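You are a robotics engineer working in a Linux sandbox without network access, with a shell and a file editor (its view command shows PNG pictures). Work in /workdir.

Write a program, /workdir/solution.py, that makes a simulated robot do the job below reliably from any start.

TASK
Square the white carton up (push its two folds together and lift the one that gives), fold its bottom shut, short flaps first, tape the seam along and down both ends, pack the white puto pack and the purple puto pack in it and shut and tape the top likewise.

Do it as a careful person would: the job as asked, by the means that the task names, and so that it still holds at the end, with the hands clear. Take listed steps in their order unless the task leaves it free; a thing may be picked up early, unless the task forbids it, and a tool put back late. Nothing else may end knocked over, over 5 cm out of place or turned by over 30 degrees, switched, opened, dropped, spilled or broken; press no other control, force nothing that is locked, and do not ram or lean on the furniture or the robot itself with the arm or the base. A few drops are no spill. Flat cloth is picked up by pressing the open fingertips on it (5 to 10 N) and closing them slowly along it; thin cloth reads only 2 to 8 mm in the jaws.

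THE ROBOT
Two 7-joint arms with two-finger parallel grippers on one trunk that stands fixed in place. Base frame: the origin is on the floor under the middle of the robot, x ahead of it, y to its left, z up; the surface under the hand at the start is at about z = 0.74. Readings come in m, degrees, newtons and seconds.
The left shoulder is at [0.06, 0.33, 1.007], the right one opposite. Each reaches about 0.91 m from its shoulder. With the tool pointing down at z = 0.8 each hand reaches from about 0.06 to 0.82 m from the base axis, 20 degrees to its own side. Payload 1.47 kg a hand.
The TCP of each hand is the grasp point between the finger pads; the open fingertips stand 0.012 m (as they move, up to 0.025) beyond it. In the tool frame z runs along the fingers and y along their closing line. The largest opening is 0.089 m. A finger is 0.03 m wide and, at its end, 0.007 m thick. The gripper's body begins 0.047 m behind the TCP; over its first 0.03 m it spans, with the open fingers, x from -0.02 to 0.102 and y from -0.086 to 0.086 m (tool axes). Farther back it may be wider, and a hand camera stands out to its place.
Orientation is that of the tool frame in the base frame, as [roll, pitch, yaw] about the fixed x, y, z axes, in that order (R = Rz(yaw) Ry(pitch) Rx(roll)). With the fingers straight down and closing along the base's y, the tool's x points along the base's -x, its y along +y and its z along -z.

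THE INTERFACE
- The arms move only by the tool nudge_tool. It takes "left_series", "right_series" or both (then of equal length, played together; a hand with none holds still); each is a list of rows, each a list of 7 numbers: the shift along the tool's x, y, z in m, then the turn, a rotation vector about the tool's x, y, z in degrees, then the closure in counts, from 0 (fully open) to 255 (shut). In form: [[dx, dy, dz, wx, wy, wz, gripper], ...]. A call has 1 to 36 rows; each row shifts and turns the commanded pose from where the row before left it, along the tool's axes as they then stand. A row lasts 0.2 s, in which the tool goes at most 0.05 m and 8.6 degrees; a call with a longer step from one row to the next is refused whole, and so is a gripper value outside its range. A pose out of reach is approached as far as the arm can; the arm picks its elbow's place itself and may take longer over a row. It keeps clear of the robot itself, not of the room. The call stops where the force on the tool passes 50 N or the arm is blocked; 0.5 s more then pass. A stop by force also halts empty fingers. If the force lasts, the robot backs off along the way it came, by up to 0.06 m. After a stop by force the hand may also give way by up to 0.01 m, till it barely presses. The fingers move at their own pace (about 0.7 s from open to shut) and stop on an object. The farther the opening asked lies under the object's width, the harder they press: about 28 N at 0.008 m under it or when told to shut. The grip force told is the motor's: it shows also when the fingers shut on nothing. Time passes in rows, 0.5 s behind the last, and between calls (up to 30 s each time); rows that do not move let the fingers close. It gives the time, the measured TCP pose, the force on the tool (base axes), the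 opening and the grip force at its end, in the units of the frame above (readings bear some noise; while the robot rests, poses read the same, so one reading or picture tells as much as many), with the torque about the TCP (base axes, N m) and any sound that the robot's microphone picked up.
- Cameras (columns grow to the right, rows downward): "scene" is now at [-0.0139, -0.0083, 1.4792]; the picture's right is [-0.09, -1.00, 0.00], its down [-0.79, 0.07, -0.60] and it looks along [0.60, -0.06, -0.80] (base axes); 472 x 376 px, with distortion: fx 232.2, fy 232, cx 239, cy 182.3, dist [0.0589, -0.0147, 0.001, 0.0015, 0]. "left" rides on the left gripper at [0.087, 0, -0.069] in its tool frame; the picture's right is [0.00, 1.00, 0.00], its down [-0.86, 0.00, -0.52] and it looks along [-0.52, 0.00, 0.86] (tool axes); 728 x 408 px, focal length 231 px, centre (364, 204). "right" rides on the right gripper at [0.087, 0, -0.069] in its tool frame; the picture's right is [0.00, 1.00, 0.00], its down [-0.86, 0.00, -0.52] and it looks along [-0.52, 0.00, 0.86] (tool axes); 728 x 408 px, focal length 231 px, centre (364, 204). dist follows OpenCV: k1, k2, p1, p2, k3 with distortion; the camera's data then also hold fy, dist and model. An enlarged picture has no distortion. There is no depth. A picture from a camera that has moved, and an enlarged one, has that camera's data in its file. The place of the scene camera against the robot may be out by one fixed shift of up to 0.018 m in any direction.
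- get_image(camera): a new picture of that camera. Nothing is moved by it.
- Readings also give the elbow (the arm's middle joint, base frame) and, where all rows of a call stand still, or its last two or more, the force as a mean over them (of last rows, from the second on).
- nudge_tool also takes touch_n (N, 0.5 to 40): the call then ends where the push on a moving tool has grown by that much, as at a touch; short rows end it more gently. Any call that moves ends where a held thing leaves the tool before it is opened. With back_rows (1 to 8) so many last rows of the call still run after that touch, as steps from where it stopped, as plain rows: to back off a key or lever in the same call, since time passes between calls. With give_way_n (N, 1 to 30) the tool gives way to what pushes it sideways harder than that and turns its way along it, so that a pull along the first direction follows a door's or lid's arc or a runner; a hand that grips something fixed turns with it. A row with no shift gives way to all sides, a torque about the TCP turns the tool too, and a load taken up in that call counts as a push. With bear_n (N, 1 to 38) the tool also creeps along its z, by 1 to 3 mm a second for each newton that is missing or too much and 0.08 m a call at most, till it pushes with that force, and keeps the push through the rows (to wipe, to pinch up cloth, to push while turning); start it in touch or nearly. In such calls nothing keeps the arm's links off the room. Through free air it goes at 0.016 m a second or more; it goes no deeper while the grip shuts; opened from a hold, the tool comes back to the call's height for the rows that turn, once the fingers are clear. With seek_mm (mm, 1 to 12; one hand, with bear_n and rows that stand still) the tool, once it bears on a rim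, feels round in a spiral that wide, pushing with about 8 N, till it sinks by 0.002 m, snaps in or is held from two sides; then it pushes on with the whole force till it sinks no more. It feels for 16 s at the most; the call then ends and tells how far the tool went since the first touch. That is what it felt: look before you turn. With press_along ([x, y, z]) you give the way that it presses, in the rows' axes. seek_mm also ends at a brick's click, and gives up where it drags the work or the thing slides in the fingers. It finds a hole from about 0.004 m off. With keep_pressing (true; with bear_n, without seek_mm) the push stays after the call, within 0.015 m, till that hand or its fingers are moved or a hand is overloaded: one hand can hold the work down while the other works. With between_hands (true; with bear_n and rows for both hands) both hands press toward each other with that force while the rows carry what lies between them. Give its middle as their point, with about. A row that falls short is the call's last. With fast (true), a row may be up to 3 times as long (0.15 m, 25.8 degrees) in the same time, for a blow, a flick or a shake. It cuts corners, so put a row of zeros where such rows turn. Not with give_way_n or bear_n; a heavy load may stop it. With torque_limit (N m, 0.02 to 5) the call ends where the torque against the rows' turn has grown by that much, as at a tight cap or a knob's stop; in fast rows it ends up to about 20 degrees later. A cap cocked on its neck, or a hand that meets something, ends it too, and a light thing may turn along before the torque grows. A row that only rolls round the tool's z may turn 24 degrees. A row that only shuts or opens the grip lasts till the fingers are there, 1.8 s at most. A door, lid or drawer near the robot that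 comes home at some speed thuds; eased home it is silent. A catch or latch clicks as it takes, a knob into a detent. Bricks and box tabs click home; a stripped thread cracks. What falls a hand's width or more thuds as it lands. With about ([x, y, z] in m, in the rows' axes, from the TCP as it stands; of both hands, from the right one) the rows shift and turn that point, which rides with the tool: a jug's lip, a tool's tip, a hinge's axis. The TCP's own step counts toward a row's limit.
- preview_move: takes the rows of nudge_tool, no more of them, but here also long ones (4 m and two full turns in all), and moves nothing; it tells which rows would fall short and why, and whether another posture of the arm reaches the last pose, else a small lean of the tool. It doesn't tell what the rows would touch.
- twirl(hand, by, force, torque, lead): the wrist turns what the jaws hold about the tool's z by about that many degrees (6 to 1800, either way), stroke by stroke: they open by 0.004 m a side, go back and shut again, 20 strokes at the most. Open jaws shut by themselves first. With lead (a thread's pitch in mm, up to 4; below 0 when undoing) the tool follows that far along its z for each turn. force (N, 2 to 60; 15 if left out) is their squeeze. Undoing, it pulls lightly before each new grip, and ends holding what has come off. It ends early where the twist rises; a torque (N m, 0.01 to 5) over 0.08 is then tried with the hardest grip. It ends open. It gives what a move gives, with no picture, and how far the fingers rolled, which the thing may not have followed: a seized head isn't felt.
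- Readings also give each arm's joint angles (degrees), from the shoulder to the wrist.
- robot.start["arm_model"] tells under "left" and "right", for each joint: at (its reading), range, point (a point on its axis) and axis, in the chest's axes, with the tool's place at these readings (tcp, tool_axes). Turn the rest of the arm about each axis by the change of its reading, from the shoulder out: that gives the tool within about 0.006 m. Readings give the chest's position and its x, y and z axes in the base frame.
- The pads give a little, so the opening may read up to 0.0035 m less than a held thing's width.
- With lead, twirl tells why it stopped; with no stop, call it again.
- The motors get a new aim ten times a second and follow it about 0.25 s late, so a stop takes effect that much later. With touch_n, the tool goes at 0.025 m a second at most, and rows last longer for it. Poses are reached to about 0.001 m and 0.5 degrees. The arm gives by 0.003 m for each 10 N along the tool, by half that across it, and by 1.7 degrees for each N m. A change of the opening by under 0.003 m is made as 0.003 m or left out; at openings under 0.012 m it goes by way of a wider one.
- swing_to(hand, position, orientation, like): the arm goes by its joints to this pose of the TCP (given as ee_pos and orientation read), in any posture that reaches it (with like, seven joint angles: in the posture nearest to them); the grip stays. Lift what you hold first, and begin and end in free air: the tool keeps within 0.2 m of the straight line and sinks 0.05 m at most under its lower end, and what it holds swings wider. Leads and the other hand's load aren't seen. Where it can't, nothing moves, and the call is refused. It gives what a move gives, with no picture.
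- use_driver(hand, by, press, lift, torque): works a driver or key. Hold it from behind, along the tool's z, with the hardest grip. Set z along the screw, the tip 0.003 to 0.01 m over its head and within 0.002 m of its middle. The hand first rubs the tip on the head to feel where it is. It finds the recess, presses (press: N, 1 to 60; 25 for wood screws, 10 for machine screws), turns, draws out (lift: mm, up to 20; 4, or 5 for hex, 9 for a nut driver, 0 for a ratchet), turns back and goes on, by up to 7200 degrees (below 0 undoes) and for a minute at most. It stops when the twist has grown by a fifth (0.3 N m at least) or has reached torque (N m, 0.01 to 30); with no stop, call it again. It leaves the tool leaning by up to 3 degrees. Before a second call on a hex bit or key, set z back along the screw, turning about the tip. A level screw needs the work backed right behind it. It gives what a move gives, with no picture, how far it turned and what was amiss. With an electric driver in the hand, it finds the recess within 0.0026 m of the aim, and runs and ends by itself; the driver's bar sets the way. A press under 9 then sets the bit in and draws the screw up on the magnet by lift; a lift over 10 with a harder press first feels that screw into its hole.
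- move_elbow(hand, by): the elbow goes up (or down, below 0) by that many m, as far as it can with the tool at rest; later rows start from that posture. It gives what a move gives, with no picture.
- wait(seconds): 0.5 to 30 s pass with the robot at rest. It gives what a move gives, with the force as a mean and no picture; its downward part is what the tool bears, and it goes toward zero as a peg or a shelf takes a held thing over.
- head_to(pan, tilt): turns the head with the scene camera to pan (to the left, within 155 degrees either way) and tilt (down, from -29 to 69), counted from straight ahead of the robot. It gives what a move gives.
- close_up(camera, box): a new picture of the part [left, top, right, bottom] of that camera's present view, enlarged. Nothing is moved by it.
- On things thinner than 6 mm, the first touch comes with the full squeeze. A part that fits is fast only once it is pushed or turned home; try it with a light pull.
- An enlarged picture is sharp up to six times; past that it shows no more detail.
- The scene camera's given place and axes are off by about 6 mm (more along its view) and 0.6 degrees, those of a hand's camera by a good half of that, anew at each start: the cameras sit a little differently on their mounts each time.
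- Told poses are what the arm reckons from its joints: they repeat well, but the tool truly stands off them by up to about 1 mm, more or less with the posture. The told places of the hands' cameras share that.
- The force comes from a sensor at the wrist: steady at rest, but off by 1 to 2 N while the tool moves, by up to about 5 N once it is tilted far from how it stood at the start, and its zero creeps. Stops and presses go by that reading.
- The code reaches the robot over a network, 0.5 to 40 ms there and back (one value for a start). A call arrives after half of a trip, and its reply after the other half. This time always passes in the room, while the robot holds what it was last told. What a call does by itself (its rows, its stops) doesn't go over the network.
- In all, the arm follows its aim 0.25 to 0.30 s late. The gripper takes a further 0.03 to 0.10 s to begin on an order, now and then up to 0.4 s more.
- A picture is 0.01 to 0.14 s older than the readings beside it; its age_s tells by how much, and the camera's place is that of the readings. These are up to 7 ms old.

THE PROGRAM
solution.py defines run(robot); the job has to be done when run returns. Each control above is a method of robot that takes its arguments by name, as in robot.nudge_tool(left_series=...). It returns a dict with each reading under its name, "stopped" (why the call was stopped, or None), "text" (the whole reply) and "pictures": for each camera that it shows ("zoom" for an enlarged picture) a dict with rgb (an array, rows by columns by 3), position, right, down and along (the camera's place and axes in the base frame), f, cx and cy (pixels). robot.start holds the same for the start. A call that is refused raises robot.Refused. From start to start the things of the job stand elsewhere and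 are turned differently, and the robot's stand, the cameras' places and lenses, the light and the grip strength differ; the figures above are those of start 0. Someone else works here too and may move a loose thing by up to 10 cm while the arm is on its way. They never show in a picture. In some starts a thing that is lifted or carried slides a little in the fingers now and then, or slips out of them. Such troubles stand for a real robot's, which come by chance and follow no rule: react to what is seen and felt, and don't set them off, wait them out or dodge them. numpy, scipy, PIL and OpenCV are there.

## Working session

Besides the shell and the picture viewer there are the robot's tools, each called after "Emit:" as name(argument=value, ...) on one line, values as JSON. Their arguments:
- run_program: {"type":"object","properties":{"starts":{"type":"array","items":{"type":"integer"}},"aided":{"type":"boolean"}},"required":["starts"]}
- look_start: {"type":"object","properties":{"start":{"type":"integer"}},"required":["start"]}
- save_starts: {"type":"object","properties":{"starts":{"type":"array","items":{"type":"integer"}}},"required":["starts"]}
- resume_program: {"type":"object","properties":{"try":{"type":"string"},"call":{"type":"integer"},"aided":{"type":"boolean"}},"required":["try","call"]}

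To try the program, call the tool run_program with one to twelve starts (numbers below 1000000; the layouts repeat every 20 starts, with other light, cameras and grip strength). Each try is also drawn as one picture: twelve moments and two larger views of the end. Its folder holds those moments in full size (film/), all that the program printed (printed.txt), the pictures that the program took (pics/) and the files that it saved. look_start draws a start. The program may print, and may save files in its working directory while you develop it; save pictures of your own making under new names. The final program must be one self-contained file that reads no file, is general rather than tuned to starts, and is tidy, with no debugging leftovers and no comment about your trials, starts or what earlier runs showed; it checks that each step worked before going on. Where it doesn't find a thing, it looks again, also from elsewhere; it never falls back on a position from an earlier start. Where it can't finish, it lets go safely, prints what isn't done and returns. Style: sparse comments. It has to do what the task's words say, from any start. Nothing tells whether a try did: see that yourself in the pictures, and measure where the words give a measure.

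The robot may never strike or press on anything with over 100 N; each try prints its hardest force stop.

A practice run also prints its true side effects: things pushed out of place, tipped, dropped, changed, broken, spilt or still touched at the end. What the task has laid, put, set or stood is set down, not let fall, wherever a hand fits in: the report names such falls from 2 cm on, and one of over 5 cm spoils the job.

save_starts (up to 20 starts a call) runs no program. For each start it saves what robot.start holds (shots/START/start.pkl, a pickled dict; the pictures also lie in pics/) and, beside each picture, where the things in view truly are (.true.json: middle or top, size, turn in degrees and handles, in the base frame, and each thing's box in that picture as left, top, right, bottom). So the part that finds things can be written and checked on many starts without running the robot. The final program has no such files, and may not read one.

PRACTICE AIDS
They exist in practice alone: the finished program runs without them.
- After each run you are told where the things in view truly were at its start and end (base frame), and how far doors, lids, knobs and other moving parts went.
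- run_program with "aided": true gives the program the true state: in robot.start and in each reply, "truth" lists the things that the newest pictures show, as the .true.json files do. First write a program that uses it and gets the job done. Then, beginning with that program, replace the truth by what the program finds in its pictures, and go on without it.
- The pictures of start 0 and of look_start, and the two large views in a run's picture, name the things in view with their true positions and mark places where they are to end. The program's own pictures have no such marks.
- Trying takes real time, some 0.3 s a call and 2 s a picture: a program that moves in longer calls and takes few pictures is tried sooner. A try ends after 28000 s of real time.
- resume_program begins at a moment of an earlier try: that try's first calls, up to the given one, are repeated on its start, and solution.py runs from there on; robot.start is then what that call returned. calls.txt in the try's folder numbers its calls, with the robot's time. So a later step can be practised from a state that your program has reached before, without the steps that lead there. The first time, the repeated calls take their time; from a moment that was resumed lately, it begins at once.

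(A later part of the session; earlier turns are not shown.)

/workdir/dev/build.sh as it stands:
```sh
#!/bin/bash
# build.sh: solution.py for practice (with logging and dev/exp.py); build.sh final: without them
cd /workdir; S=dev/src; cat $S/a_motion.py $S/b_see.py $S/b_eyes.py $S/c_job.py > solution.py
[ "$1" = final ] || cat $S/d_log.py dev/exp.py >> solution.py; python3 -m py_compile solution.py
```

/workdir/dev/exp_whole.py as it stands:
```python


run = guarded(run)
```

Emit:
run_program(starts=[3,6,9,11], aided=true)

```text
start 3: the program ran to its end; ended at 1419 s after 746 calls; force stops 0; side effects: pressed on wallx- with the arm or base; picture: runs/069_start3/film.png
truly, at the start (base frame, m): white carton middle [0.366, -0.015, 0.741], turned -90.0 degrees; white puto pack middle [0.424, 0.156, 0.762], turned 0.0 degrees; white carton inside top [0.321, -0.015, 0.818], turned -90.0 degrees; purple puto pack middle [0.381, 0.318, 0.762], turned 57.0 degrees; white carton left wall middle [0.366, 0.02, 0.748], turned to 2.0 degrees (shut 90.0, open 0.0); white carton left top flap middle [0.451, 0.02, 0.748], turned to 0.0 degrees (shut 90.0, open 0.0); white carton front top flap middle [0.454, -0.015, 0.741], turned to 0.0 degrees (shut 90.0, open 0.0); white carton left bottom flap middle [0.281, 0.02, 0.748], turned to 0.0 degrees (shut 90.0, open 0.0); white carton front bottom flap middle [0.278, -0.015, 0.741], turned to 0.0 degrees (shut 90.0, open 0.0); white carton back wall middle [0.366, -0.165, 0.75], turned to 178.0 degrees (shut 90.0, open 0.0); white carton back top flap middle [0.454, -0.165, 0.75], turned to 0.0 degrees (shut 90.0, open 0.0); white carton back bottom flap middle [0.278, -0.165, 0.75], turned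 to 0.0 degrees (shut 90.0, open 0.0); carton leaflet middle [0.735, -0.09, 0.873], turned -90.0 degrees
truly, at the end (base frame, m): white carton middle [0.482, -0.117, 0.791], turned -88.0 degrees; white carton right top flap middle [0.408, -0.193, 0.838], turned to 89.9 degrees (shut 90.0, open 0.0); red tape gun middle [0.349, -0.351, 0.767], turned 25.0 degrees; white carton left top flap middle [0.402, -0.046, 0.838], turned to 89.9 degrees (shut 90.0, open 0.0); white carton right wall middle [0.41, -0.231, 0.791], turned to 89.9 degrees (shut 90.0, open 0.0); white carton back top flap middle [0.367, -0.121, 0.841], turned to 90.0 degrees (shut 90.0, open 0.0); white carton left wall middle [0.401, -0.008, 0.791], turned to 89.9 degrees (shut 90.0, open 0.0); white carton front top flap middle [0.444, -0.118, 0.841], turned to 90.2 degrees (shut 90.0, open 0.0); white carton back wall middle [0.329, -0.123, 0.791], turned to 90.1 degrees (shut 90.0, open 0.0)
truly, parts that move: white carton left wall turns from 90 (shut) to 0 (open) degrees: 2 at the start, 2 to 134.9 on the way, 89.9 at the end; white carton left top flap turns from 90 (shut) to 0 (open) degrees: 0 at the start, 0 to 114.9 on the way, 89.9 at the end; white carton front top flap turns from 90 (shut) to 0 (open) degrees: 0 at the start, -1.6 to 90.3 on the way, 90.2 at the end; white carton left bottom flap turns from 90 (shut) to 0 (open) degrees: 0 at the start, 0 to 112.2 on the way, 89.7 at the end; white carton front bottom flap turns from 90 (shut) to 0 (open) degrees: 0 at the start, 0 to 90.5 on the way, 90 at the end; white carton back wall turns from 90 (shut) to 0 (open) degrees: 178 at the start, 45.1 to 178 on the way, 90.1 at the end; white carton back top flap turns from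 90 (shut) to 0 (open) degrees: 0 at the start, -3.1 to 90.3 on the way, 90 at the end; white carton back bottom flap turns from 90 (shut) to 0 (open) degrees: 0 at the start, 0 to 90.3 on the way, 90 at the end
Not done: put the tape gun back (gave up after 10 tries)

start 6: the program ran to its end; ended at 1268 s after 351 calls; force stops 0; side effects: tape gun on the floor; picture: runs/069_start6/film.png
truly, at the start (base frame, m): white carton middle [0.516, -0.015, 0.741], turned -90.0 degrees; white puto pack middle [0.546, 0.17, 0.762], turned -2.0 degrees; white carton inside top [0.471, -0.015, 0.818], turned -90.0 degrees; purple puto pack middle [0.616, 0.321, 0.762], turned -161.0 degrees; white carton back bottom flap middle [0.428, -0.165, 0.75], turned to 0.0 degrees (shut 90.0, open 0.0); white carton back wall middle [0.516, -0.165, 0.75], turned to 178.0 degrees (shut 90.0, open 0.0); white carton front bottom flap middle [0.428, -0.015, 0.741], turned to 0.0 degrees (shut 90.0, open 0.0); white carton back top flap middle [0.604, -0.165, 0.75], turned to 0.0 degrees (shut 90.0, open 0.0); white carton left bottom flap middle [0.431, 0.02, 0.748], turned to 0.0 degrees (shut 90.0, open 0.0); white carton left wall middle [0.516, 0.02, 0.748], turned to 2.0 degrees (shut 90.0, open 0.0); white carton front top flap middle [0.604, -0.015, 0.741], turned to 0.0 degrees (shut 90.0, open 0.0); white carton left top flap middle [0.601, 0.02, 0.748], turned to 0.0 degrees (shut 90.0, open 0.0); red tape gun middle [0.54, -0.416, 0.769], turned 10.0 degrees
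truly, at the end (base frame, m): white carton middle [0.423, -0.153, 0.865], turned -90.0 degrees; white puto pack middle [0.45, 0.34, 0.762], turned 0.0 degrees; white carton inside top [0.499, -0.154, 0.91], turned -90.0 degrees; purple puto pack middle [0.451, 0.48, 0.762], turned -179.0 degrees; white carton back bottom flap middle [0.546, -0.154, 0.938], turned to 52.6 degrees (shut 90.0, open 0.0); white carton right bottom flap middle [0.499, -0.227, 0.914], turned to 87.3 degrees (shut 90.0, open 0.0); white carton front bottom flap middle [0.453, -0.154, 0.938], turned to 52.7 degrees (shut 90.0, open 0.0); white carton left bottom flap middle [0.499, -0.08, 0.914], turned to 87.3 degrees (shut 90.0, open 0.0); white carton back wall middle [0.576, -0.154, 0.865], turned to 90.1 degrees (shut 90.0, open 0.0); white carton right wall middle [0.499, -0.265, 0.865], turned to 89.9 degrees (shut 90.0, open 0.0); white carton left wall middle [0.5, -0.042, 0.865], turned to 89.9 degrees (shut 90.0, open 0.0); white carton back top flap middle [0.575, -0.154, 0.778], turned to 0.9 degrees (shut 90.0, open 0.0); white carton right top flap middle [0.499, -0.265, 0.781], turned to -0.0 degrees (shut 90.0, open 0.0); white carton front top flap middle [0.423, -0.153, 0.778], turned to 1.2 degrees (shut 90.0, open 0.0); white carton left top flap middle [0.5, -0.042, 0.781], turned to -0.0 degrees (shut 90.0, open 0.0); carton leaflet middle [0.885, -0.09, 0.873], turned -90.0 degrees
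truly, parts that move: white carton back bottom flap turns from 90 (shut) to 0 (open) degrees: 0 at the start, 0 to 90.3 on the way, 52.6 at the end; white carton back wall turns from 90 (shut) to 0 (open) degrees: 178 at the start, 45 to 178 on the way, 90.1 at the end; white carton front bottom flap turns from 90 (shut) to 0 (open) degrees: 0 at the start, 0 to 90.3 on the way, 52.7 at the end; white carton back top flap turns from 90 (shut) to 0 (open) degrees: 0 at the start, 0 to 3.4 on the way, 0.9 at the end; white carton left bottom flap turns from 90 (shut) to 0 (open) degrees: 0 at the start, 0 to 115.6 on the way, 87.3 at the end; white carton left wall turns from 90 (shut) to 0 (open) degrees: 2 at the start, 2 to 135 on the way, 89.9 at the end; white carton front top flap turns from 90 (shut) to 0 (open) degrees: 0 at the start, -1.2 to 1.2 on the way, 1.2 at the end; white carton left top flap turns from 90 (shut) to 0 (open) degrees: 0 at the start, 0 to 0 on the way, -0 at the end
Not done: tape the bottom (gave up after 10 tries)

start 9: the program ran to its end; ended at 1573 s after 515 calls; force stops 0; side effects: none; picture: runs/069_start9/film.png
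truly, at the start (base frame, m): white carton middle [0.582, -0.168, 0.741], turned -84.0 degrees; white puto pack middle [0.572, 0.013, 0.762], turned -11.0 degrees; white carton inside top [0.537, -0.173, 0.818], turned -84.0 degrees; purple puto pack middle [0.514, 0.165, 0.762], turned 20.0 degrees; white carton back bottom flap middle [0.511, -0.327, 0.75], turned to 0.0 degrees (shut 90.0, open 0.0); white carton front bottom flap middle [0.494, -0.178, 0.741], turned to 0.0 degrees (shut 90.0, open 0.0); white carton back wall middle [0.598, -0.317, 0.75], turned to 178.0 degrees (shut 90.0, open 0.0); white carton left bottom flap middle [0.494, -0.143, 0.748], turned to 0.0 degrees (shut 90.0, open 0.0); white carton left wall middle [0.578, -0.133, 0.748], turned to 2.0 degrees (shut 90.0, open 0.0); white carton back top flap middle [0.686, -0.307, 0.75], turned to 0.0 degrees (shut 90.0, open 0.0); white carton left top flap middle [0.662, -0.124, 0.748], turned to 0.0 degrees (shut 90.0, open 0.0); white carton front top flap middle [0.669, -0.159, 0.741], turned to 0.0 degrees (shut 90.0, open 0.0); red tape gun middle [0.618, -0.567, 0.769], turned -5.0 degrees
truly, at the end (base frame, m): white carton middle [0.468, -0.291, 0.865], turned -84.0 degrees; white puto pack middle [0.448, 0.34, 0.762], turned 0.0 degrees; white carton inside top [0.544, -0.283, 0.91], turned -84.0 degrees; purple puto pack middle [0.448, 0.48, 0.762], turned 0.0 degrees; white carton left bottom flap middle [0.537, -0.21, 0.912], turned to 90.0 degrees (shut 90.0, open 0.0); white carton left wall middle [0.534, -0.172, 0.865], turned to 89.8 degrees (shut 90.0, open 0.0); red tape gun middle [0.474, -0.031, 0.769], turned 0.0 degrees; white carton front bottom flap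 middle [0.506, -0.287, 0.915], turned to 90.3 degrees (shut 90.0, open 0.0); white carton back bottom flap middle [0.583, -0.28, 0.915], turned to 90.2 degrees (shut 90.0, open 0.0); white carton left top flap middle [0.533, -0.172, 0.781], turned to 0.0 degrees (shut 90.0, open 0.0); white carton back wall middle [0.62, -0.276, 0.865], turned to 90.2 degrees (shut 90.0, open 0.0); white carton front top flap middle [0.468, -0.291, 0.778], turned to -0.2 degrees (shut 90.0, open 0.0)
truly, parts that move: white carton back bottom flap turns from 90 (shut) to 0 (open) degrees: 0 at the start, 0 to 90.3 on the way, 90.2 at the end; white carton front bottom flap turns from 90 (shut) to 0 (open) degrees: 0 at the start, 0 to 90.3 on the way, 90.3 at the end; white carton back wall turns from 90 (shut) to 0 (open) degrees: 178 at the start, 45 to 178 on the way, 90.2 at the end; white carton left bottom flap turns from 90 (shut) to 0 (open) degrees: 0 at the start, 0 to 113.9 on the way, 90 at the end; white carton left wall turns from 90 (shut) to 0 (open) degrees: 2 at the start, 2 to 135 on the way, 89.8 at the end; white carton back top flap turns from 90 (shut) to 0 (open) degrees: 0 at the start, -0.1 to 4 on the way, 1.5 at the end; white carton left top flap turns from 90 (shut) to 0 (open) degrees: 0 at the start, -0.4 to 0 on the way, 0 at the end; white carton front top flap turns from 90 (shut) to 0 (open) degrees: 0 at the start, -2 to 1.1 on the way, -0.2 at the end
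Not done: lay the tape gun aside (gave up after 10 tries)

start 11: the program ran to its end; ended at 1336 s after 508 calls; force stops 0; side effects: none; picture: runs/069_start11/film.png
truly, at the start (base frame, m): white carton middle [0.395, -0.126, 0.741], turned -111.0 degrees; white puto pack middle [0.432, 0.076, 0.762], turned 158.0 degrees; white carton inside top [0.353, -0.11, 0.818], turned -111.0 degrees; purple puto pack middle [0.459, 0.221, 0.762], turned 163.0 degrees; white carton back top flap middle [0.423, -0.298, 0.75], turned to 0.0 degrees (shut 90.0, open 0.0); carton leaflet middle [0.712, -0.129, 0.873], turned -74.0 degrees; white carton front top flap middle [0.477, -0.158, 0.741], turned to 0.0 degrees (shut 90.0, open 0.0); white carton left top flap middle [0.486, -0.124, 0.748], turned to 0.0 degrees (shut 90.0, open 0.0); white carton back wall middle [0.341, -0.266, 0.75], turned to 178.0 degrees (shut 90.0, open 0.0); white carton left wall middle [0.407, -0.094, 0.748], turned to 2.0 degrees (shut 90.0, open 0.0); red tape gun middle [0.492, -0.549, 0.769], turned 20.0 degrees; steamer cloth middle [0.722, 0.315, 0.767], its own corners [[0.644, 0.368, 0.743], [0.611, 0.264, 0.742], [0.756, 0.244, 0.74], [0.75, 0.453, 0.787]], 25% lying open; white carton back bottom flap middle [0.259, -0.234, 0.75], turned to 0.0 degrees (shut 90.0, open 0.0); white carton left bottom flap middle [0.329, -0.063, 0.748], turned to 0.0 degrees (shut 90.0, open 0.0); white carton front bottom flap middle [0.313, -0.095, 0.741], turned to 0.0 degrees (shut 90.0, open 0.0)
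truly, at the end (base frame, m): white carton middle [0.269, -0.44, 0.865], turned -75.0 degrees; white puto pack middle [0.384, 0.34, 0.762], turned 179.0 degrees; white carton inside top [0.343, -0.42, 0.91], turned -75.0 degrees; purple puto pack middle [0.383, 0.479, 0.762], turned 180.0 degrees; white carton right bottom flap middle [0.362, -0.491, 0.912], turned to 89.9 degrees (shut 90.0, open 0.0); white carton right wall middle [0.372, -0.527, 0.865], turned to 89.9 degrees (shut 90.0, open 0.0); white carton back bottom flap middle [0.38, -0.41, 0.915], turned to 90.2 degrees (shut 90.0, open 0.0); white carton front bottom flap middle [0.306, -0.43, 0.915], turned to 90.2 degrees (shut 90.0, open 0.0); white carton back wall middle [0.417, -0.4, 0.865], turned to 90.1 degrees (shut 90.0, open 0.0); white carton right top flap middle [0.372, -0.527, 0.781], turned to 1.0 degrees (shut 90.0, open 0.0); steamer cloth middle [0.722, 0.315, 0.767], its own corners [[0.644, 0.368, 0.743], [0.611, 0.264, 0.742], [0.756, 0.244, 0.74], [0.75, 0.453, 0.787]], 25% lying open; white carton left bottom flap middle [0.324, -0.349, 0.912], turned to 89.9 degrees (shut 90.0, open 0.0); white carton back top flap middle [0.418, -0.399, 0.778], turned to -1.2 degrees (shut 90.0, open 0.0); red tape gun middle [0.508, -0.374, 0.827], turned 5.0 degrees; white carton front top flap middle [0.272, -0.439, 0.778], turned to 5.0 degrees (shut 90.0, open 0.0); white carton left wall middle [0.314, -0.312, 0.865], turned to 89.9 degrees (shut 90.0, open 0.0)
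truly, parts that move: white carton back top flap turns from 90 (shut) to 0 (open) degrees: 0 at the start, -1.2 to 3.2 on the way, -1.2 at the end; white carton front top flap turns from 90 (shut) to 0 (open) degrees: 0 at the start, -1.5 to 12.8 on the way, 5 at the end; white carton left top flap turns from 90 (shut) to 0 (open) degrees: 0 at the start, -1.3 to 0 on the way, -1.1 at the end; white carton back wall turns from 90 (shut) to 0 (open) degrees: 178 at the start, 45.2 to 178 on the way, 90.1 at the end; white carton left wall turns from 90 (shut) to 0 (open) degrees: 2 at the start, 2 to 134.8 on the way, 89.9 at the end; white carton back bottom flap turns from 90 (shut) to 0 (open) degrees: 0 at the start, -1.3 to 90.3 on the way, 90.2 at the end; white carton left bottom flap turns from 90 (shut) to 0 (open) degrees: 0 at the start, 0 to 121.7 on the way, 89.9 at the end; white carton front bottom flap turns from 90 (shut) to 0 (open) degrees: 0 at the start, -1.5 to 90.3 on the way, 90.2 at the end
Not done: tape the bottom (gave up after 10 tries)
```

```bash
cd /workdir && cp dev/exp_whole.py dev/exp.py && dev/build.sh final && wc -l solution.py dev/src/*.py
```

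```text
  1349 solution.py
   324 dev/src/a_motion.py
   193 dev/src/b_eyes.py
   152 dev/src/b_see.py
    74 dev/src/b_truth.py
   680 dev/src/c_job.py
    81 dev/src/d_log.py
  2853 total
```

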